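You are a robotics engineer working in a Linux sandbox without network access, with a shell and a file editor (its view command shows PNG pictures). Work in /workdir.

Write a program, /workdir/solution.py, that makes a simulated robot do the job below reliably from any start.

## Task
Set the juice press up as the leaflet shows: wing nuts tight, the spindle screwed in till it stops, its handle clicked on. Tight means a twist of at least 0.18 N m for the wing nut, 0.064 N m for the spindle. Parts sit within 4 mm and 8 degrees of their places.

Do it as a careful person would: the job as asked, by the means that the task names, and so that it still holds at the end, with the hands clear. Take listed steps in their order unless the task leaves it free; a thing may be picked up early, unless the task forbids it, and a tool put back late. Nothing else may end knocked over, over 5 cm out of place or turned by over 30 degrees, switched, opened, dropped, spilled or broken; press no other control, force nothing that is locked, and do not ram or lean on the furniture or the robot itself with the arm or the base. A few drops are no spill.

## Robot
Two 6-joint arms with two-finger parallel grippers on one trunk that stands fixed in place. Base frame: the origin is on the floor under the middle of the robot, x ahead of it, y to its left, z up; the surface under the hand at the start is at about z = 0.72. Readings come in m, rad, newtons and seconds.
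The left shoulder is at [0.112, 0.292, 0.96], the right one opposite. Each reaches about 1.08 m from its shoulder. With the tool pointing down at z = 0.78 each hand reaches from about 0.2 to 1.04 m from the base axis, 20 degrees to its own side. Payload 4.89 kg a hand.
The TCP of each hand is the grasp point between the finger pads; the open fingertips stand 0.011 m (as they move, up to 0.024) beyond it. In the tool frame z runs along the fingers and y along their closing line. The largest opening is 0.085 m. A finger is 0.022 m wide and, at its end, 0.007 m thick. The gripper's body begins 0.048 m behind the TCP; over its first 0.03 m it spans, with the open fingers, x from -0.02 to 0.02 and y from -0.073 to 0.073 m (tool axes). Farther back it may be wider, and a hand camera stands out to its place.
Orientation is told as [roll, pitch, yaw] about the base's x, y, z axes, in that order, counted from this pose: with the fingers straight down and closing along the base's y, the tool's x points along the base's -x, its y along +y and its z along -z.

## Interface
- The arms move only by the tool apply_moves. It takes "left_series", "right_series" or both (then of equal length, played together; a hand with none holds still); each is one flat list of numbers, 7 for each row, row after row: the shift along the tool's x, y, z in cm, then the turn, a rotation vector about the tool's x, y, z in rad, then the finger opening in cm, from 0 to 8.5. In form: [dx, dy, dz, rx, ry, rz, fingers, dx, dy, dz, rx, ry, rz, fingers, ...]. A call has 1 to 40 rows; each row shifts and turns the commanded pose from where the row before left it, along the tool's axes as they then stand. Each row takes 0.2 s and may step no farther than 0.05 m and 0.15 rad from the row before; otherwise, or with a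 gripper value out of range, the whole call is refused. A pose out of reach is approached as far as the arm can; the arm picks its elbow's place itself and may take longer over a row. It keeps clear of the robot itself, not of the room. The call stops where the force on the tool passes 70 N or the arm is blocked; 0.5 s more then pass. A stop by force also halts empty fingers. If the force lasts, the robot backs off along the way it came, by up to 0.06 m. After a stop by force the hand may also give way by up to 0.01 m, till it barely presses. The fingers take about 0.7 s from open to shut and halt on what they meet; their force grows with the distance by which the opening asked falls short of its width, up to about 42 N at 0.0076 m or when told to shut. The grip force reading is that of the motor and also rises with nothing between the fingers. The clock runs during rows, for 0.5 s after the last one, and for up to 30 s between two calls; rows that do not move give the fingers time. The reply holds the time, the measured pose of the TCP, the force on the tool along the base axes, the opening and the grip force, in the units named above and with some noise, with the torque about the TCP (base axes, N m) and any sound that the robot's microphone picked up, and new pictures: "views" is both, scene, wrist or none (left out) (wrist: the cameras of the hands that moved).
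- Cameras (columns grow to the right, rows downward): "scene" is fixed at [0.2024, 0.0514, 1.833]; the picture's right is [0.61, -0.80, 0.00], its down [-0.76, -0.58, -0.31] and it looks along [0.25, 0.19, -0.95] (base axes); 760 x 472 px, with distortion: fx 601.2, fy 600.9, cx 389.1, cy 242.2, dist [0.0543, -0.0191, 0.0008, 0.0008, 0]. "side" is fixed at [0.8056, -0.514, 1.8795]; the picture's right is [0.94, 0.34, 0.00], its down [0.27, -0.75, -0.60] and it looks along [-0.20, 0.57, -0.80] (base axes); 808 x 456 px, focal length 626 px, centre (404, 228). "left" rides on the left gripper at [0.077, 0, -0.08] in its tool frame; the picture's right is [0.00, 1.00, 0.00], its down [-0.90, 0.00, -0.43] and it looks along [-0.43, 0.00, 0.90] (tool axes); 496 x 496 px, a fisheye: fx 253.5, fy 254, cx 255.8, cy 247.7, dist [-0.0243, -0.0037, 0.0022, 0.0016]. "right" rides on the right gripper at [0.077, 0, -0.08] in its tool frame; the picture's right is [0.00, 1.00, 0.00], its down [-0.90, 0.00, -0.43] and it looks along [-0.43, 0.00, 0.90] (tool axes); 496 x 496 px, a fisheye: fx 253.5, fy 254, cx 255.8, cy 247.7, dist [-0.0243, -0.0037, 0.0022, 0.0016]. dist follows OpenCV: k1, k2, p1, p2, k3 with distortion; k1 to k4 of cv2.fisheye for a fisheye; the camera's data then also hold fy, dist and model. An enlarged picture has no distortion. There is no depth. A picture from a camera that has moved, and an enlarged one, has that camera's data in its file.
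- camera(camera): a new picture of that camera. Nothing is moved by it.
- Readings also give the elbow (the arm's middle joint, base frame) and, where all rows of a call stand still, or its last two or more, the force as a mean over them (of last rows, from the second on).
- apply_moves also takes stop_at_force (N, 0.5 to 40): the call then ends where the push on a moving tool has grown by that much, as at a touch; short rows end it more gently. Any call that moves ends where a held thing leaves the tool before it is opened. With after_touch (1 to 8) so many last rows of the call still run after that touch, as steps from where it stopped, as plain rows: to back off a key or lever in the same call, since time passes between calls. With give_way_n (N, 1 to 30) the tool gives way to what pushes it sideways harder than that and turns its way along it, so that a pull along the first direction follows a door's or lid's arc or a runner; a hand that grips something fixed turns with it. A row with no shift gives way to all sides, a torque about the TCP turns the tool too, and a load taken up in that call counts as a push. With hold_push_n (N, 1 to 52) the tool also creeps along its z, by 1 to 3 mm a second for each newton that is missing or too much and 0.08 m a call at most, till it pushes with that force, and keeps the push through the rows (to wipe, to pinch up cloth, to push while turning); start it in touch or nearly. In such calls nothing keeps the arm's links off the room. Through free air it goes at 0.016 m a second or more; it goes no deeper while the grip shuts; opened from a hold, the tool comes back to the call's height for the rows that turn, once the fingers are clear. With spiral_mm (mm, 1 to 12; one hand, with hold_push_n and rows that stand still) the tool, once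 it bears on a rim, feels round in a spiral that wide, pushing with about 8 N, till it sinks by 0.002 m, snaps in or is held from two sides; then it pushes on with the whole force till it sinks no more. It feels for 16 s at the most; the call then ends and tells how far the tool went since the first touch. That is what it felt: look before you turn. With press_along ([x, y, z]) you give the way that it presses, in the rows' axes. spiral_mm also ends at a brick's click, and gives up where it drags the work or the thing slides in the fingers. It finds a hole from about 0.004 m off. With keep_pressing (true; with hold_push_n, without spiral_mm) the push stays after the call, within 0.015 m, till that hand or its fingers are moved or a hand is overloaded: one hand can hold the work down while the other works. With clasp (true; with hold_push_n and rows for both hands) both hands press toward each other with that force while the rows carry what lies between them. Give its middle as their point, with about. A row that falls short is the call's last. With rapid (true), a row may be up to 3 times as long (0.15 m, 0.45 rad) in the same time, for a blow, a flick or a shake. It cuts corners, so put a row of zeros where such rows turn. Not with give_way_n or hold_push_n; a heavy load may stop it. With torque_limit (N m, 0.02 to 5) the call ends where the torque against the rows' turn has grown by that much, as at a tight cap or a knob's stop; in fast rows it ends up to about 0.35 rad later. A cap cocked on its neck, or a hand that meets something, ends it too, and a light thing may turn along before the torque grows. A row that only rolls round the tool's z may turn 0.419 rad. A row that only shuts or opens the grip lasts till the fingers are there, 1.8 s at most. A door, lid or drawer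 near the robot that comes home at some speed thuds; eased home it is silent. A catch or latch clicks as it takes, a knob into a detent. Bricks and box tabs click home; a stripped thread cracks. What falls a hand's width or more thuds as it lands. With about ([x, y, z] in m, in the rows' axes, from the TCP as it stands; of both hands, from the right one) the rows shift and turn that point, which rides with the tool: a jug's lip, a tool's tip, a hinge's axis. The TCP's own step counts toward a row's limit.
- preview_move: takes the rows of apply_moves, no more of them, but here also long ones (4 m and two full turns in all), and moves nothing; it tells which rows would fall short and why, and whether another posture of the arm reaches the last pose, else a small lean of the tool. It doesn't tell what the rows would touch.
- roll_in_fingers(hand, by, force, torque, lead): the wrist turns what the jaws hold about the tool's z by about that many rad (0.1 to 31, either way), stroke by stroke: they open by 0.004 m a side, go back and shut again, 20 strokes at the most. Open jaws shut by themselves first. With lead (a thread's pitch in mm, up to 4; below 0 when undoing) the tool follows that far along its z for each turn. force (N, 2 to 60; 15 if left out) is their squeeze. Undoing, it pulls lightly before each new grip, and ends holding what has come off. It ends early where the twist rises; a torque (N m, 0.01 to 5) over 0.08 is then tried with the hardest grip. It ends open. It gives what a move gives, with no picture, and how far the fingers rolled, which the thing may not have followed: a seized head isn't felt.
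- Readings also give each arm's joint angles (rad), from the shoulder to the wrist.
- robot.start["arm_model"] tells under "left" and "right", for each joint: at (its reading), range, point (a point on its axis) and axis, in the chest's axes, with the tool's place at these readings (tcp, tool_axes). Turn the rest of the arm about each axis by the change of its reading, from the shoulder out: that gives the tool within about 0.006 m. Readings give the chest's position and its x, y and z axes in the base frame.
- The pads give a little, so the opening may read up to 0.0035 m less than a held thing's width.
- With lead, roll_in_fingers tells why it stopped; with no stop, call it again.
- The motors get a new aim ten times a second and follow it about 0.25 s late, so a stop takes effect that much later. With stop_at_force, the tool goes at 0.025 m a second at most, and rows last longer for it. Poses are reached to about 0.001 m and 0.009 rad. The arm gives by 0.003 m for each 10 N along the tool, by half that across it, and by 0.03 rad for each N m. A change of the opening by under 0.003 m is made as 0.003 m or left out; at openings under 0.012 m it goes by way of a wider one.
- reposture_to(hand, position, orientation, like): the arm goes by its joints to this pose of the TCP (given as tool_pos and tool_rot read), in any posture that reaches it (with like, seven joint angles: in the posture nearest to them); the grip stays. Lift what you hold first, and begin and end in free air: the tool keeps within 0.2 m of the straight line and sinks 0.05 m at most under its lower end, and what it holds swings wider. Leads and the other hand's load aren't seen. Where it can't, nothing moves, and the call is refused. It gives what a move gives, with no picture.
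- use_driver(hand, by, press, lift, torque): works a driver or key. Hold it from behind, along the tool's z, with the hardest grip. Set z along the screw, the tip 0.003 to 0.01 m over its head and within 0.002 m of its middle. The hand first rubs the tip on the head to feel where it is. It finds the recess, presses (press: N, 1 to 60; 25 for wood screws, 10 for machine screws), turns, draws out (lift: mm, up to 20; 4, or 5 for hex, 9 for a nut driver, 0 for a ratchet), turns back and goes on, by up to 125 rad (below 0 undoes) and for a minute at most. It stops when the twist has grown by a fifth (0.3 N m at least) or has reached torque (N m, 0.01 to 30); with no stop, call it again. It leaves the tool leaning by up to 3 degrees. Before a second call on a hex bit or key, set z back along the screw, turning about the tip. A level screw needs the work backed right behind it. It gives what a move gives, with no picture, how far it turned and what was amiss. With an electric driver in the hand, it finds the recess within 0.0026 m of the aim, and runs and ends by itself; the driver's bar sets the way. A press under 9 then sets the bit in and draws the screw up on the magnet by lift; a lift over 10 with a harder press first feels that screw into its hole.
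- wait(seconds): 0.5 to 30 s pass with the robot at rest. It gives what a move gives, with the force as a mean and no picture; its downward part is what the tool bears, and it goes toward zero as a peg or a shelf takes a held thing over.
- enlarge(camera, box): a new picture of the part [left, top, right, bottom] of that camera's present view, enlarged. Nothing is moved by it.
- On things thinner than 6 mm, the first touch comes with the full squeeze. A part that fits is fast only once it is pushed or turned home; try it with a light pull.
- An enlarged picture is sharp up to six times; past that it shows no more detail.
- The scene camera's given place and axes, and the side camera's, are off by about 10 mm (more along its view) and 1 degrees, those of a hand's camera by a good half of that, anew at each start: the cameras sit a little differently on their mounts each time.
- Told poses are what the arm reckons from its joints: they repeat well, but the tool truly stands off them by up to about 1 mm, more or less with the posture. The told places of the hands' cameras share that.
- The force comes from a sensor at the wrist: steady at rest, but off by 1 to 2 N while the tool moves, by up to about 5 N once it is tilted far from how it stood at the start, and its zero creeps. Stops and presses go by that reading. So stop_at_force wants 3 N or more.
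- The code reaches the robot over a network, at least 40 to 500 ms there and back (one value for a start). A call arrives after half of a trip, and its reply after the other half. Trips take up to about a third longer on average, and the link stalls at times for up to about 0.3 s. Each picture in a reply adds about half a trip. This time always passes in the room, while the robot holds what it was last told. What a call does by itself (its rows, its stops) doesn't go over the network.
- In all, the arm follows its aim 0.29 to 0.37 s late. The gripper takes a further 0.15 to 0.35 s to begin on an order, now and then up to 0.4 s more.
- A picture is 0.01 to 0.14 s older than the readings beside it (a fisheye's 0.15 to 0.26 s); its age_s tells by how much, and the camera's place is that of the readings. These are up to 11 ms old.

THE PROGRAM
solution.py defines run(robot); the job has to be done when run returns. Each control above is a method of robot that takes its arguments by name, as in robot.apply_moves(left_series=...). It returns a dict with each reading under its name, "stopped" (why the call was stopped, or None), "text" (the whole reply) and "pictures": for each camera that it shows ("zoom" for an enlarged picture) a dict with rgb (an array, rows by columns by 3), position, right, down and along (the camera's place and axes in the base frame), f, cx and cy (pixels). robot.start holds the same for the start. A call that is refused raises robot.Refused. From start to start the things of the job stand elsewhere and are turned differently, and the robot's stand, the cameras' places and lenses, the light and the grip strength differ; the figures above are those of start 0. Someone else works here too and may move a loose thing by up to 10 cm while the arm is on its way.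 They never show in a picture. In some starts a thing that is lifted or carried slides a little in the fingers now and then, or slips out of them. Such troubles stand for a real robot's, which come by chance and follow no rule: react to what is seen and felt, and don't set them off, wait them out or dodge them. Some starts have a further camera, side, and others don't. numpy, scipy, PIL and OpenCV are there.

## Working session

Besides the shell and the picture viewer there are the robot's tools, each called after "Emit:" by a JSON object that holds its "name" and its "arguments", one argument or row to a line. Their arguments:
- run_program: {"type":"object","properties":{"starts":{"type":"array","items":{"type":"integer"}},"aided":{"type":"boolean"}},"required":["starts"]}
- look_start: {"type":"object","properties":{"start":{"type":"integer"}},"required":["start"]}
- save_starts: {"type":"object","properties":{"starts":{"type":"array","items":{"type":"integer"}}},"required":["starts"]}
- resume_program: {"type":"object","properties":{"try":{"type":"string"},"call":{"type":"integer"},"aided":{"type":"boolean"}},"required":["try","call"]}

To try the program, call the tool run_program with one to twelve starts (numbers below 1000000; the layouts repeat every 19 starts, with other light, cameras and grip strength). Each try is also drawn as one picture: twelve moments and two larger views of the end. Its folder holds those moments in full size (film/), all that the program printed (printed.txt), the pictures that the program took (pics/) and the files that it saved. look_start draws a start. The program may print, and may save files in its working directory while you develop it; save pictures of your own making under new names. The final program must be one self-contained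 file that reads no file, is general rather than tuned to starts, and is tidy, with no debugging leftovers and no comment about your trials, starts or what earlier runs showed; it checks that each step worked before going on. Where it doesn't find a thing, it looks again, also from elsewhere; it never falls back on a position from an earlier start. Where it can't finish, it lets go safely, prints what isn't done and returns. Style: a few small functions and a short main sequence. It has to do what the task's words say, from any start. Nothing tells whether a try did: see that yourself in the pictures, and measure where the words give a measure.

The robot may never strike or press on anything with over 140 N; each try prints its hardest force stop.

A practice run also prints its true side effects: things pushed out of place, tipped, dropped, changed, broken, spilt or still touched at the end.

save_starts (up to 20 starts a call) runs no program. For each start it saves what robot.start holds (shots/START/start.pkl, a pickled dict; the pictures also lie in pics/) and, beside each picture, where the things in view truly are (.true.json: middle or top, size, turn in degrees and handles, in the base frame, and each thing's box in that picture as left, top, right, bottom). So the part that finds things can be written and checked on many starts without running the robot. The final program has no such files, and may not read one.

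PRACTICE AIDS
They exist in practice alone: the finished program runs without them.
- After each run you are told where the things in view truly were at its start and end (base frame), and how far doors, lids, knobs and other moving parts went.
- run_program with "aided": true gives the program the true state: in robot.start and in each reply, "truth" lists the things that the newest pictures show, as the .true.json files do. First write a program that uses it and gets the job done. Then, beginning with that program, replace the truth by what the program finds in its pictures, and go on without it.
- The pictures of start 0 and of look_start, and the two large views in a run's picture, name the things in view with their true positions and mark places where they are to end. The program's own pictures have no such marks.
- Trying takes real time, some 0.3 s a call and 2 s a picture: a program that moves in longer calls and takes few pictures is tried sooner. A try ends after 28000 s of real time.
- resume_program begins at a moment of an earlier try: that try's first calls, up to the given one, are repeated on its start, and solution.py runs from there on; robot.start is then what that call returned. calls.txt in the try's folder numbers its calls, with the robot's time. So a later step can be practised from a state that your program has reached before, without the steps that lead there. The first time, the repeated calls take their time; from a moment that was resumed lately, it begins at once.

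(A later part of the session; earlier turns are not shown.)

```bash
cd /workdir && cat src/60_cell.py src/70_survey.py
```

```text
# ---------------------------------------------------------------- the workplace

TURNS = [spin(Z, a) @ spin(Y, tilt) @ spin(Z, yaw - a) @ DOWN for tilt in (0, 13, 26, 39, 52)
         for a in range(0, 360 if tilt else 1, 30) for yaw in range(0, 360, 30)]
SIDESTEPS = [np.eye(4), pose(0.03 * Z), *[pose(put(spin(Z, a), reach * X + 0.005 * Z))
                                          for reach in (0.02, 0.04, 0.07) for a in range(0, 360, 45)]]


def cheapest(offers, surcharge, limit=np.inf):
    """Of (cost, item) offers, the one under a limit that is cheapest once a slow surcharge is added."""
    choice = None
    for cost, item in sorted(offers, key=lambda offer: offer[0]):
        if cost >= limit:
            break
        extra, result = surcharge(item, limit - cost)
        if cost + extra < limit:
            limit, choice = cost + extra, result
    return limit, choice


class Part:
    """A thing and its pose, if known; its pose in the tool frame while it is held; the grips tried on it."""

    def __init__(self, model):
        self.model, self.T, self.hold, self.tried = model, None, None, []
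        self.seated = self.lost = False

    @property
    def middle(self):
        return put(self.T, self.model.middle)


class Cell:
    """All that is known to stand on the bench, and the ways of the working hand among it."""

    def __init__(self, robot):
        self.left, self.right = Hand(robot, 'left'), Hand(robot, 'right')
        self.hand, self.held = self.left, None
        self.parts = [Part(model) for model in (
            FRAME, BOARD, BEAM, PAN, BASKET, PLATE, BEAKER, DISC, SPINDLE, HANDLE, NUT, NUT, WASHER, WASHER)]
        self.frame, self.board = self.parts[:2]

    @property
    def table(self):
        return self.frame.T[2, 3]

    def loose(self, *without):
        """The parts that are still to be fitted."""
        return [part for part in self.parts[2:] if not part.seated and part not in without]

    def things(self, *without):
        """Models and poses of all that stands about."""
        things = [(p.model, p.T) for p in self.parts if p.T is not None and p not in (self.held, *without)]
        return things if self.frame.T is None else [(BENCH, self.frame.T), *things]

    def bench_room(self, points):
        """How far points over the table are from its front edge and from the fixed things on it."""
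        points = put(inv(self.frame.T), points)
        return np.min([points[:, 0] - TABLE_EDGE * MM, *[s.distance(points) for s in BENCH.solids[1:]]], axis=0)

    def room(self, T, opening, *without):
        """Gaps round the open hand at a tool pose; negative if the arm cannot go there."""
        if not self.hand.reachable(T):
            return np.array([-1.0])
        idle = self.right if self.hand is self.left else self.left
        things, arm = [*self.things(*without), (IDLE_HAND, idle.T)], self.hand.forearm(T)
        if any(model.distance(at, arm).min() < ARM_GIRTH for model, at in things
               if at[2, 3] + 2 * model.radius > arm[:, 2].min() - ARM_GIRTH):
            return np.array([-1.0])
        return gaps(gripper(round(opening)), T, things)

    def clearance(self, T, gap, load):
        """The least gap round the hand, and round its load of (part, hold) pairs, at a tool pose."""
        parts = [part for part, _ in load]
        return min([self.room(T, gap, *parts).min(),
                    *[gaps(part.model, T @ hold, self.things(part)).min() for part, hold in load]])

    def clear(self, A, B, need, gap, load):
        return all(self.clearance(T, gap, load) >= need for T in self.hand.leg(A, B, 0.012 if need < FAR else 0.03))

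    def way_out(self, T, gap, load):
        """A pose beside a tool pose, or that pose, from which the way up is clear; None if there is none."""
        need = np.clip(self.clearance(T, gap, load) - MM, -3 * MM, 1.5 * MM)
        for aside in (shift @ T for shift in SIDESTEPS):
            top = self.hand.within_reach(raised(aside, max(self.table + 0.3 - aside[2, 3], 0.05)))
            if self.clear(T, aside, need, gap, load) and self.clear(aside, top, need, gap, load):
                return aside

    def route(self, B):
        """Waypoints to a tool pose: straight if that is clear, else up, across and down."""
        hand, floor = self.hand, self.table + 0.12
        A, shape = hand.aim, (hand.gap, [(self.held, self.held.hold)] if self.held else [])
        near = min(A[2, 3], B[2, 3]) > floor or np.linalg.norm((A - B)[:2, 3]) < 0.1
        if near and self.clear(A, B, max(min(self.clearance(T, *shape) for T in (A, B)) - MM, MM), *shape):
            return [B]
        ends = [self.way_out(T, *shape) for T in (A, B)]
        tops = max(A[2, 3], B[2, 3], floor + 0.02) + np.arange(0, 0.32, 0.03)
        for need, top in itertools.product((FAR, 4 * MM, MM), tops):
            over = [hand.within_reach(raised(T, top - T[2, 3])) for T in ends if T is not None]
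            home = hand.rolled(pose((0.45, self.frame.T[1, 3] - 0.2 + 0.1 * hand.side, top)) @ DOWN, 0)
            for way in (over, [over[0], home, over[1]]) if len(over) == 2 else ():
                if all(self.clear(*pair, need, *shape) for pair in itertools.pairwise([way[0], *way])):
                    return [ends[0], *way, ends[1], B]
        raise Trouble('there is no free way for the arm')

    def travel(self, B):
        """Goes to a tool pose; slowly and by feel while a part that fell may stand anywhere."""
        care = {'stop_at_force': 12} if any(part.lost for part in self.parts) else {}
        stopped = self.hand.move(*self.route(B), **care)
        if not stopped and 3 * MM < apart(self.hand.T, B)[0] < 0.03:
            stopped = self.hand.move(B, **care)
        if stopped or apart(self.hand.T, B)[0] > 5 * MM:
            raise Trouble(f'the arm did not arrive: {stopped}')

    def hidden(self, part, eye):
        """The share of a part that other things hide from an eye."""
        points = put(part.T, part.model.skin[part.model.skin @ part.T[2, :3] > part.model.middle @ part.T[2, :3] - 2 * MM])
        return np.mean(np.any([model.hides(T, points, eye) for model, T in self.things(part)], axis=0))

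    def view(self, point, radius, distance, wish, part=None, earlier=()):
        """Pictures a point from a free pose, turned about as wished, with a new and open view of a part."""
        def surcharge(turn, limit):
            sight = put(turn, SIGHT)
            T = pose(point - put(turn, CAMERA + distance * SIGHT)) @ turn
            cost = sum(20 * max(0.45 - np.linalg.norm(sight - unit(point - view.eye)), 0) for view in earlier)
            if part and cost < limit:
                cost += 8 * self.hidden(part, point - distance * sight)
            return cost if cost < limit and self.room(T, 85).min() >= FAR else np.inf, T

        T = cheapest([(apart(turn, wish)[1] + 2 * np.linalg.norm(put(turn, SIGHT) - put(wish, SIGHT)), turn)
                      for turn in (wish, *TURNS) if put(turn, SIGHT)[2] < -0.6], surcharge)[1]
        if T is None:
            raise Trouble('there is no free place to look from')
        self.travel(T)
        self.hand.spread(85)
        return self.hand.look(point, radius)


# ---------------------------------------------------------------- finding the press and its parts

def freedom(across, up, tilt, yaw):
    """How far a pose may be off, from mm and degrees."""
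    return np.r_[np.array([across, across, up]) * MM, np.radians([tilt, tilt, yaw])]


def best(fits):
    return max(fits, key=lambda found: found[1], default=(None, 0))


def park(cell, hand):
    """Takes a hand out of the other's way."""
    y = -0.48 if hand is cell.right else cell.frame.T[1, 3] + 0.1
    home = pose((0.36, y, 1.3)) @ DOWN
    if hand.move(*(cell.route(home) if hand is cell.hand else [home])):
        raise Trouble(f'the {hand.name} arm could not be moved aside')


def work_with(cell, hand):
    """Changes hands; a camera that is used for the first time is calibrated on the frame."""
    if hand is not cell.hand:
        park(cell, cell.hand)
        cell.hand = hand
    if not hand.lens.error[:3, 3].any():
        calibrate(cell, scan(cell, FRAME_VIEWS), freedom(0.3, 0.3, 0, 0.1))


def find_frame(cell):
    """Looks over the table, from several places if need be, for the press frame."""
    hand = cell.hand
    for x, y, yaw in ((0.45, 0.22, 0), (0.55, 0.1, 20), (0.45, 0.0, -20), (0.65, 0.25, 0)):
        hand.move(pose((x, y, 1.16)) @ gaze(yaw, 15))
        ahead = np.array([x + 0.2, y, 0.72])
        for T in distinct(FRAME, matches(FRAME, np.eye(4), [hand.look(ahead, 1)], ahead, 0.35, [ahead[2]])):
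            view, base = hand.look(put(T, FRAME.middle), 0.24), pose(FRAME.solids[0].middle)
            T, score = best(fit(FRAME, T @ base @ spin(Z, turn) @ inv(base), [view], freedom(25, 10, 1, 8),
                                np.array([20, 12, 8, 5, 3, 2, 1]) * MM) for turn in range(0, 360, 90))
            if score > 0.3:
                cell.frame.T = level(T)
                return view
    raise Trouble('the press frame was not found')


# Point in the frame, radius and distance (mm), then the yaw and slant of the gaze (degrees).
WIDE_VIEWS = [((-20, 0, 90), 190, 370, -80, 30), ((-200, 180, 0), 240, 460, 0, 5),
              ((-20, 0, 90), 170, 330, 0, 48), ((-200, -190, 0), 240, 460, 0, 5),
              ((0, -230, 0), 240, 460, 45, 5), ((-20, 0, 90), 200, 450, 90, 35),
              ((-20, 0, 90), 190, 330, 155, 5), ((20, 190, 0), 240, 460, 70, 10)]
FRAME_VIEWS = [((-20, 0, 90), 170, 330, 10, 45), ((-40, -120, 40), 240, 420, 40, 25),
               ((-20, 0, 90), 170, 330, 90, 45), ((-20, -60, 60), 220, 360, 140, 25)]


def scan(cell, views=WIDE_VIEWS):
    return [cell.view(put(cell.frame.T, np.array(at) * MM), radius * MM, distance * MM, gaze(yaw, slant))
            for at, radius, distance, yaw, slant in views]


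def calibrate(cell, views, slack):
    """Finds the camera's error on its mount from the frame and the open pads; returns the frame's pose."""
    hand, others = cell.hand, cell.things(cell.frame)[1:]
    pads = [hand.look(put(hand.T, np.array([0, y, -0.008])), 0.04) for y in (-0.046, 0.046)]
    pads[0].cover = pads[1].cover = []
    T = fit(FRAME, cell.frame.T, views, slack, narrowing(10, 1), others, freedom(8, 8, 1, 1))[0]
    merit = fit(OPEN_PADS, pads[0].tool, pads, np.zeros(6), narrowing(5, 0.25), (), freedom(4, 4, 0, 0))[1]
    T, score = fit(FRAME, T, views, slack, narrowing(3), others, freedom(0, 0, 0.5, 0.5))
    if min(score, merit) < 0.3:
        hand.lens.error = np.eye(4)
        raise Trouble(f'the {hand.name} camera could not be calibrated')
    return T


def survey(cell):
    """Finds the frame, calibrates the left camera on it, and notes where the parts lie."""
    park(cell, cell.right)
    views = [find_frame(cell), *scan(cell)]
    cell.frame.T = calibrate(cell, views, freedom(15, 10, 0, 3))
    take_stock(cell, views[1:], cell.parts[1:])


def take_stock(cell, views, parts):
    """Notes where parts lie on the table; what the wide views leave in doubt is looked at closely."""
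    for part in parts:
        part.T, score = likeliest(cell, part, spot(cell, part, views, put(cell.frame.T, -0.11 * X), 0.38), views)
        if score < 0.38 and part is not cell.board and not verified(cell, part, part.T):
            with contextlib.suppress(Trouble):
                search(cell, part, None)


OTHER_TURNS = {BOARD: [(0, 0, 180)], BEAM: [(25, 0, 0), (-25, 0, 0), (0, 10, 0), (0, -10, 0)],
               NUT: [(30, 0, 0), (-30, 0, 0), (0, 0, 30), (0, 0, -30), (0, 25, 0), (0, -25, 0)]}


def narrowing(first, last=0.5):
    """Search widths from first down to last mm."""
    return np.geomspace(first, last, int(np.log(first / last) / 0.45) + 2) * MM


def refit(model, T, views, others):
    """Fits a part that lies near a pose, from other heights and turns too while the fit is poor."""
    views = [view for view in views if view.shows(view.project(put(T, model.middle)), -30)]
    slack, fits = np.clip(model.radius / MM / 5, 4, 10), []
    turns = OTHER_TURNS.get(model, [(25, 0, 0), (-25, 0, 0), (0, 25, 0), (0, -25, 0)])
    starts = [(0, (0, 0, 0)), *[(0, turn) for turn in turns], (8, (0, 0, 0)), (-8, (0, 0, 0))]
    for i, (rise, turn) in enumerate(starts + starts[1:] if views else ()):
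        if i == len(starts):
            T = best(fits)[0]
        back = np.mean([unit(view.eye - T[:3, 3]) for view in views], axis=0)
        at = nudge(model, T, np.r_[back * rise * MM, T[:3, :3] @ np.radians(turn)])
        at, score = fit(model, at, views, freedom(slack, slack, 10, 10), narrowing(slack, 2), others)
        if model is PAN and score > 0.3 and len(views) > 1:
            at = best(fit(SPOUT, at @ spin(Z, a), views, freedom(0, 0, 0, 4), [2 * MM], [(PAN, at @ spin(Z, a)), *others])
                      for a in range(0, 360, 6))[0]
        at, score = fit(model, at, views, freedom(3, 3, 5, 5), narrowing(1.3), others)
        taken = any(other is model and np.linalg.norm(put(at, model.middle) - put(there, model.middle)) < model.radius / 2
                    for other, there in others)
        fits.append((at, 0 if taken else score))
        if not (0.15 if i < len(turns) else 0.3) < best(fits)[1] < 0.58:
            break
    return best(fits)


def steadied(cell, part, T, score, views):
    """A fitted pose, stood level on the table, the board or the frame's base if the views allow that."""
    under = np.array([[*T[:2, 3], cell.table + 4 * MM]])
    floor = cell.table + max([0, *[model.solids[0].corners[:, 2].max() for model, at in cell.things(part)
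                                   if model in (FRAME, BOARD) and model.distance(at, under) < 0]])
    if lean(T) > 7 or abs(T[2, 3] - floor) > 4 * MM:
        return T
    top = pose(2 * part.model.middle)
    flat = level(T @ top) @ inv(top)
    flat, merit = fit(part.model, raised(flat, floor - flat[2, 3]), views, freedom(3, 0.5, 0, 3), narrowing(1.3), cell.things(part)[1:])
    return flat if merit > 0.8 * score else T


def oddness(cell, part, T):
    """A cost for a pose that lies inside fixed things or hangs in the air."""
    fixed, any_thing = (gaps(part.model, T, cell.things(part, *left_out)).min() / MM for left_out in (cell.loose(), ()))
    return 0.02 * max(-fixed - 3, 0) + 0.008 * max(any_thing - 3, 0)


def evidence(cell, part, T, score, views):
    """How much speaks for a fitted pose: the more edges it explains, the better."""
    shown = sum(Trace(part.model, T, view, MM, cell.things(part)[1:]).weight.sum() for view in views)
    return (score - 0.2 - oddness(cell, part, T)) * np.sqrt(shown)


def spot(cell, part, views, middle, half, heights=(0, 8, 17)):
    """Fits of a part in an area of the views, at some heights (mm) over the table."""
    model, others, fits = part.model, cell.things(part)[1:], []
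    floors = cell.table + np.array(heights) * MM
    for rest in model.rests if part.lost or model in (BEAM, NUT) else model.rests[:1]:
        found = [(T, match - oddness(cell, part, T)) for T, match in matches(model, rest, views, middle, half, floors, others)[:90]
                 if cell.bench_room(np.array([put(T, model.middle)])) > 5 * MM]
        fits += [refit(model, T, views, others) for T in distinct(model, found)]
    return fits


def likeliest(cell, part, fits, views):
    """Of some fits, the one with the most evidence, and its score."""
    fits = [(T, score) for T, score in fits if score > 0.2 and any(abs(lean(T) - lean(rest)) < 50 for rest in part.model.rests)]
    if not fits:
        return None, 0
    T, score = max(fits, key=lambda found: evidence(cell, part, *found, views))
    return steadied(cell, part, T, score, views), score - oddness(cell, part, T)


def recheck(cell, part, views):
    """Refits a part near where it was; False if the newest view does not show it there."""
    others, height = cell.things(part)[1:], (put(part.T, part.model.corners)[:, 2].min() - cell.table) / MM
    fits = [refit(part.model, part.T, views, others)]
    if fits[0][1] < 0.58 or part.lost:
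        fits += spot(cell, part, views, part.middle, 0.015, height + np.array([-8, 0, 8]))
    T, score = likeliest(cell, part, fits, views)
    least = 0.5 if part.model is WASHER else 0.39
    if score < least or fit(part.model, T, views[-1:], freedom(0.3, 0.3, 0.3, 0.3), [0.7 * MM], others)[1] < least:
        return False
    part.T = T
    return True


def close_looks(cell, part):
    """Two close views of a part, from different sides."""
    heading = np.degrees(np.arctan2(-cell.hand.T[0, 1], cell.hand.T[1, 1]))
    views = []
    for slant in (0, 32):
        views.append(cell.view(part.middle, part.model.radius + 0.05, 0.27 + part.model.radius / 2,
                               gaze(heading, slant), part, views))
    return views


def verified(cell, part, T):
    """Close views of a part if it does lie near a pose; else None, and its pose is forgotten."""
    part.T = T
    if T is not None:
        views = close_looks(cell, part)
        if recheck(cell, part, views):
            return views
    part.T = None


def wide_looks(cell, last):
    """Areas to search, as (views, middle, half the width): round a last pose, the table, then it bit by bit."""
    def area(middle):
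        return [cell.view(middle, 0.19, 0.4, gaze(yaw, slant)) for yaw, slant in ((0, 0), (40, 25))], middle, 0.15

    if last is not None:
        yield area(np.r_[last[:2, 3], cell.table])
    yield scan(cell), put(cell.frame.T, -0.11 * X), 0.38
    for x, y in itertools.product((-0.3, -0.07, 0.16), (-0.25, 0, 0.25)):
        yield area(put(cell.frame.T, np.array([x, y, 0])))


def sightings(cell, part, views, middle, half):
    """Where a part most likely lies in an area, on the table and on the press; the better one first."""
    finds = [spot(cell, part, views, middle, half)]
    if np.linalg.norm((middle - cell.frame.middle)[:2]) < half + 0.1:
        top = max([cell.table + 0.075, *[p.T[2, 3] + 2 * p.model.middle[2] for p in cell.parts if p.seated]])
        finds.append(spot(cell, part, views, cell.frame.middle, 0.11, np.arange(BASE_TOP, (top - cell.table) / MM + 10, 12.5)))
    return sorted((likeliest(cell, part, fits, views) for fits in finds), key=lambda found: -found[1])


def search(cell, part, last):
    """Looks for a part, first round where it was last; returns close views of it."""
    for area in wide_looks(cell, last):
        for T, _ in sightings(cell, part, *area):
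            if close := verified(cell, part, T):
                return close
    raise Trouble(f'the {part.model.name} was not found')


def find(cell, part):
    """Brings the poses of a part and of its neighbours up to date; returns close views of it."""
    last = part.T
    views = verified(cell, part, last) or search(cell, part, last)
    part.lost = False
    for other in cell.loose(part):
        if other.T is not None and all(view.shows(view.project(other.middle), 20) for view in views):
            recheck(cell, other, views)
    return views
```

```bash
cd /workdir && cat src/80_grips.py src/85_handle.py
```

```text
# ---------------------------------------------------------------- choosing grips

HOVER, LIFT, LET_GO = 0.06, 0.02, 6
Grip = collections.namedtuple('Grip', 'T width opening cost')
ROUND, HALVES = [spin(Z, a) for a in range(0, 360, 15)], [np.eye(4), spin(Z, 180)]
ACROSS, TILTS = [spin(Z, 90), spin(Z, -90)], (0, 12, -12, 24, -24, 35, -35, 45, -45)


def grips(frames, width, bites, tilts=TILTS, shifts=(0,), spare=14, cost=0):
    """Grips that close along the y of some frames in a part; the tips go a bite (mm) past them."""
    return [Grip(frame @ DOWN @ spin(Y, tilt) @ pose(np.array([shift, 0, bite - fingertip(width)]) * MM),
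                 width, width + spare, cost + 0.5 * rank + abs(shift) / 12)
            for frame in frames for tilt in tilts for shift in shifts for rank, bite in enumerate(bites)]


def around(turns, x=0, y=0, z=0):
    """Frames at a point (mm), turned about the part's axis, and turned round if it is off that axis."""
    return [turn @ pose(np.array([x, y, z]) * MM) @ half for turn in turns for half in (HALVES if x or y else HALVES[:1])]


def wing_grips(slope, width, cost):
    frames = [half @ pose((0, 0, (14 - slope / 20) * MM)) @ spin(Y, slope) @ turn for half in HALVES for turn in ACROSS]
    tilts = either_way(0, 15, 30, *range(45, 140, 9), 150, 180)
    return grips(frames[:4 if slope else 2], width, (6.5, 4.5, 3), tilts, (0, 3, -3, 6, -6), 10, cost)


def end_grips(length, bites):
    frames = [pose((0, 0, length / 2 * MM)) @ spin(X, a) @ half for a in (90, -90) for half in HALVES]
    return grips(frames, length, bites, TILTS, (0, 4, -4), 10, 4)


def either_way(*angles):
    return [side * angle for angle in angles for side in (1, -1)]


GRIPS = {
    BEAKER: grips(around(ROUND, z=28), 43, (10, 5), (*TILTS, *either_way(55, 135))),
    PAN: grips(around(ROUND, y=52.6, z=16), 4, (9, 4), spare=16)
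         + grips(around(HALVES[:1], x=-66, z=8.8), 10.4, (4, 2), either_way(108, 118, 135), (0, 2, -2)),
    DISC: grips(around(ROUND, z=5), 60, (3.2, 0.5), spare=12),
    BASKET: grips(around(ROUND, y=42.8, z=68), 4, (7, 3), spare=16)
            + grips(around(ROUND, y=42.8, z=66), 5, (8, 5), either_way(45, 60), (7, -7), 16),
    PLATE: grips(around(ROUND, z=21), 24, (10, 5, 2), (*TILTS, 52, -52))
           + grips(around(ROUND, z=21), 24, (4, 2), either_way(62, 68, 74), (3, -3, 6, -6)),
    BEAM: [grip for x in (0, 15, 30, 45) for grip in grips(around(HALVES, x=x, z=8), 28, (5, 2, -1), cost=x / 15)]
          + grips(around(ROUND, z=22), 26, (4.5, 2.5), spare=10, cost=2)
          + grips(around(ACROSS, z=22), 26, (6, 4), either_way(58, 70), (8, -8), 10, 2),
    WASHER: grips(around(ROUND, z=1.6), 24, (3.4, 0.7), TILTS[:7], (0, 5, -5, 8, -8), 12),
    NUT: wing_grips(0, 37.6, 0) + wing_grips(29, 34.4, 4) + end_grips(21, (6.5, 4.5)) + end_grips(12, (-3, -4.5)),
    SPINDLE: grips(around(ROUND, z=93), 28, (9, 5), (*TILTS, 6, -6, 55, -55, 70, -70, 90, -90)),
    HANDLE: [grip for a in (0, 20, -20) for grip in grips(around([h @ spin(Z, a) for h in HALVES], z=9), 26, (7, 4, 1), cost=abs(a) / 10)]
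            + grips(around(HALVES, z=9), 26, (4,), either_way(108, 115), (5, -5))
            + grips([frame @ spin(X, a) for frame in around(HALVES, x=26.5, z=10) for a in either_way(55, 65, 75)], 9.5, (3,), (0,), spare=10),
}


def backed(T, distance, part=None):
    """A tool pose drawn up in the plane of the pads, or along the fingers where a part overhangs its grip."""
    overhung = part and part.model in (BASKET, PLATE) and lean(part.T) > 60
    return pose(distance * (-T[:3, 2] if overhung else unit(Z - T[2, 1] * T[:3, 1]))) @ T


def awkwardness(T, arm, roll):
    """A cost for bringing the arm, from a roll of its wrist, to a tool pose; inf if it cannot work there."""
    if lean(T @ DOWN) > 80 or not arm.reachable(T) or not arm.reachable(backed(T, HOVER)):
        return np.inf
    return ((lean(T @ DOWN) / 30) ** 2 + 30 * max(arm.overreach(T) + 0.02, 0)
            + max(abs(arm.roll(T)) - 2.4, 0) + abs(arm.roll(T) - roll) / 5)


def tightness(T, cell, part, shut, opening, least=0.6 * MM):
    """A cost for how hemmed in the hand is on its way to a tool pose; inf if it does not fit."""
    cost = 0
    for distance, gap in ((0, shut), (4 * MM, opening), (20 * MM, opening), (40 * MM, opening), (HOVER, opening)):
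        room = cell.room(backed(T, distance, part), gap, part)
        if room.min() < least:
            return np.inf
        cost += (np.clip(1 - room / (7 * MM), 0, 1) ** 2).sum() * (distance > 0)
    return cost


def best_goal(cell, part, grip, goals, limit, known, least=0.6 * MM):
    """The cost and the pose of the goal at which a part in this grip is set down best."""
    def once(function, T, *more):
        key = function, (T.round(4) + 0).tobytes()
        if key not in known:
            known[key] = function(T, *more)
        return known[key]

    offers = [(cost + 0.6 * once(awkwardness, goal @ grip.T, cell.hand, 0), goal) for cost, goal in goals]
    return cheapest(offers, lambda goal, _: (
        once(tightness, goal @ grip.T, cell, part, grip.width, grip.width + LET_GO, least), goal), limit)


def lift_for(cell, part):
    """How far a part has to rise to come off a post or out of a socket."""
    things = cell.things(part)
    return next((h for h in LIFT * np.arange(1, 3, 0.5) if gaps(part.model, raised(part.T, h), things).min() > 4 * MM), LIFT)


def plan(cell, part, goals):
    """The cheapest grip with room for the hand both where the part lies and at one of the goals; its cost first."""
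    def surcharge(grip, limit):
        T = part.T @ grip.T
        cost = tightness(T, cell, part, grip.width, grip.opening)
        if cost >= limit or gaps(jaws(round(grip.opening)), T, [(part.model, part.T)]).min() < MM:
            return np.inf, None
        rest, goal = best_goal(cell, part, grip, goals, limit - cost, known)
        if (goal is None or cell.way_out(backed(T, HOVER, part), grip.opening, []) is None
                or cell.way_out(raised(T, lift), grip.width, [(part, inv(grip.T))]) is None):
            return np.inf, None
        return cost + rest, grip

    if min(gaps(part.model, raised(part.T, h * MM), cell.things(part)).min() for h in (7, 14, 20)) < -2.5 * MM:
        return np.inf, None
    roll, lift, known = cell.hand.roll(cell.hand.aim), lift_for(cell, part), {}
    return cheapest([(grip.cost + awkwardness(part.T @ grip.T, cell.hand, roll)
                      + sum(np.sum(grip.T[:3, :3] * T[:3, :3]) > 2.8 for T in part.tried), grip)
                     for grip in GRIPS[part.model] if lean(goals[0][1] @ grip.T @ DOWN) < 80], surcharge)


def effort(cell, hand, part, T, goals):
    """What it would cost a hand to take a part from a pose to one of the goals; inf if it cannot."""
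    actual, (cell.hand, part.T) = (cell.hand, part.T), (hand, T)
    cost = plan(cell, part, goals)[0] if goals else np.inf
    cell.hand, part.T = actual
    return cost


def free_places(cell, part, rest):
    """Poses, with costs, in which a part can be put down for a while: on the bare table, or in its socket."""
    model, F = part.model, cell.frame.T
    if model is SPINDLE and lean(rest) == 0:
        return [(0, cell.board.T @ pose(SOCKET) @ turn) for turn in ROUND if cell.board.T is not None]
    spots = put(F, np.array([(x, y, 0.004) for x in np.arange(-0.37, 0.1, 0.02) for y in np.arange(-0.32, 0.3, 0.02)]))
    room = np.min([cell.bench_room(spots), *[m.distance(T, spots) for m, T in cell.things(part)[1:]]], axis=0) - model.radius
    cost = (2 * np.linalg.norm(spots - part.middle, axis=1) + 5 * np.maximum(spots[:, 0] - F[0, 3] + 0.2, 0)
            + 20 * np.maximum(0.08 - room, 0) + np.where(room < 0.015, np.inf, 0))
    places = []
    while len(places) < 48 and np.isfinite(cost.min()):
        x, y, _ = spots[cost.argmin()]
        if cell.room(pose((x, y, cell.table + 0.06)) @ DOWN, 60, part).min() > 0 and cell.left.overreach(pose((x, y, cell.table)) @ DOWN) < -0.1:
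            places += [(cost.min(), pose((x, y, 0)) @ resting(model, turn @ rest, cell.table + MM)) for turn in ROUND[::2]]
        cost[np.linalg.norm(spots[:, :2] - (x, y), axis=1) < 0.07] = np.inf
    return places


# ---------------------------------------------------------------- picking up and setting down

def landing(cell, part, T):
    """Where a part first meets something if it falls straight down from a pose."""
    while T[2, 3] > cell.table and gaps(part.model, raised(T, -3 * MM), cell.things(part)).min() > -MM:
        T = raised(T, -3 * MM)
    return T


def check_hold(cell, point, radius):
    """Pictures a spot and refits the held part in that picture; returns the view."""
    hand, part = cell.hand, cell.held
    view, others = hand.look(point, radius), cell.things()[1:]
    T, score = fit(part.model, hand.T @ part.hold, [view], freedom(1, 0.3, 2, 2), narrowing(1.5), others)
    if score < 0.55:
        T, score = best([(T, score + 0.1), refit(part.model, hand.T @ part.hold, [view], others)])
    if score < 0.35 or hand.gap < 1.5 or part.model.distance(T, put(hand.T, np.array([0.012 * Z]))) > 0.02:
        cell.held, part.lost, part.T = None, True, landing(cell, part, hand.T @ part.hold)
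        raise Trouble(f'the {part.model.name} is not in the hand')
    part.T, part.hold = T, inv(hand.T) @ T
    return view


def slid(part, hold):
    """How far the held part has moved in the fingers since it was held so."""
    points = np.array([0 * Z, 2 * part.model.middle]) if part.model.fold == 0 else part.model.skin
    return np.linalg.norm(put(part.hold, points) - put(hold, points), axis=1).max()


def approach(cell, part, goals, views):
    """Brings the open hand over a part, as seen from there; returns the grip, or None if there is none."""
    hand = cell.hand
    for _ in range(4):
        grip = plan(cell, part, goals)[1]
        if not grip:
            return None
        hand.spread(grip.opening)
        hover = backed(part.T @ grip.T, HOVER, part)
        if apart(hand.T, hover)[0] > 3 * MM:
            cell.travel(hover)
        planned, views = part.T, [*views[:2], hand.look(part.middle, part.model.radius + 0.012)]
        if not recheck(cell, part, views):
            part.tried.append(grip.T)
            views = find(cell, part)
        elif (apart(planned, part.T)[0] < 4 * MM and apart(planned, part.T)[1] < 0.12
              and tightness(part.T @ grip.T, cell, part, grip.width, grip.opening, -0.2 * MM) < np.inf):
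            return grip
    raise Trouble(f'the {part.model.name} could not be approached')


def close_on(cell, part, grip):
    """Goes down from hovering, and shuts the fingers on a part."""
    hand, T = cell.hand, part.T @ grip.T
    hand.move(backed(T, HOVER, part), rest=0)
    for _ in range(2):
        hand.move(T, step=3.5 * MM, stop_at_force=6)
    if apart(hand.T, T)[0] > 2.5 * MM:
        raise Trouble(f'the fingers met something beside the {part.model.name}')
    if part.model is WASHER and cell.room(raised(T, -1.5 * MM), grip.width, part).min() < 0:
        hand.move(raised(T, -4 * MM), step=0.5 * MM, stop_at_force=3)
        hand.move(raised(hand.aim, 0.8 * MM))
    view = hand.look(part.middle, part.model.radius + 0.012)
    if fit(part.model, part.T, [view], freedom(0.7, 0.5, 1, 2), narrowing(1.2, 0.7), cell.things(part)[1:])[1] < 0.35:
        raise Trouble(f'the {part.model.name} is no longer there')
    hand.fingers(grip.width - 10)
    cell.held, part.hold = part, inv(hand.T) @ part.T
    if abs(hand.gap - grip.width) > 2.5:
        hand.fingers(0)
        check_hold(cell, part.middle, part.model.radius + 0.012)


def pick(cell, part, goals, views):
    """Picks a part up so that it can be set down at one of the goals; False if there is no way to."""
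    hand, grip = cell.hand, approach(cell, part, goals, views)
    if not grip:
        return False
    part.tried.append(grip.T)
    close_on(cell, part, grip)
    start, hold = hand.aim, part.hold
    if hand.move(raised(start, lift_for(cell, part)), step=4 * MM, stop_at_force=20):
        raise Trouble(f'the {part.model.name} did not come free')
    check_hold(cell, put(hand.T @ hold, part.model.middle), part.model.radius + 0.012)
    if slid(part, hold) > 7 * MM:
        hand.move(start, step=2.5 * MM, stop_at_force=4)
        release(cell)
        raise Trouble(f'the {part.model.name} slid in the fingers')
    return True


def carry(cell, goals, height, support=None):
    """Takes the held part to a height over the best goal; returns that goal as seen from there."""
    hand, part = cell.hand, cell.held
    for _ in range(3):
        held = Grip(inv(part.hold), hand.gap + 1, None, 0)
        goal = best_goal(cell, part, held, [(cost, raised(T, 2 * MM)) for cost, T in goals], np.inf, {}, -1.5 * MM)[1]
        if goal is None:
            raise Trouble(f'there is no room to set the {part.model.name} down')
        goal = raised(goal, -2 * MM)
        cell.travel(raised(goal, height) @ held.T)
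        view = check_hold(cell, put(raised(goal, height / 2), part.model.middle), part.model.radius + height / 2 + 0.02)
        if apart(part.hold, inv(held.T))[0] < 3 * MM and apart(part.hold, inv(held.T))[1] < 0.07:
            break
    if support:
        others = [*cell.things(support)[1:], (part.model, part.T)]
        T, score = fit(support.model, support.T, [view], freedom(1, 0.1, 0, 0), narrowing(1.5), others)
        if score > 0.3:
            goal = T @ inv(support.T) @ goal
    return goal


def lower(cell, goal, entry):
    """Lowers the held part to a goal, feeling for the way in if it lands on a rim."""
    hand, part = cell.hand, cell.held

    def short():
        return (hand.T @ part.hold - goal)[2, 3]

    if not hand.move(raised(goal, entry + 6 * MM) @ inv(part.hold), step=5 * MM, stop_at_force=8):
        hand.move(raised(goal, -0.5 * MM) @ inv(part.hold), step=2.5 * MM, stop_at_force=8)
    if np.clip(entry / 2, 2 * MM, 3 * MM) < short() < entry + 3 * MM:
        hand.play([hand.aim] * 3, hold_push_n=8, spiral_mm=4, press_along=(-hand.T[2, :3]).tolist())
        hand.move(raised(hand.T, -short()), step=2.5 * MM, stop_at_force=8)
    if short() > 3.5 * MM:
        raise Trouble(f'the {part.model.name} did not go down into its place')


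def withdraw(cell):
    if cell.hand.move(backed(cell.hand.aim, HOVER), step=5 * MM, stop_at_force=8):
        raise Trouble('the hand did not come clear')


def release(cell):
    """Opens the fingers and lifts the hand off the part."""
    hand, part = cell.hand, cell.held
    part.T, cell.held = hand.T @ part.hold, None
    hand.fingers(hand.gap + LET_GO + 2)
    withdraw(cell)


def put_down(cell, places):
    entry = SOCKET_DEPTH if cell.held.model is SPINDLE else 0
    lower(cell, carry(cell, places, entry + LIFT), entry)
    release(cell)


def back_off(cell):
    """Lifts the hand after a mishap; it keeps what it still holds."""
    hand, part = cell.hand, cell.held
    if not part:
        hand.fingers(max(hand.opening, hand.gap + LET_GO))
    hand.move(backed(hand.aim, 0.04), step=5 * MM, stop_at_force=15)
    if part:
        check_hold(cell, put(hand.T @ part.hold, part.model.middle), part.model.radius + 0.02)


def let_go(cell):
    """Puts down what the hand holds, in a free place."""
    if cell.held:
        put_down(cell, [place for rest in cell.held.model.rests for place in free_places(cell, cell.held, rest)])
```

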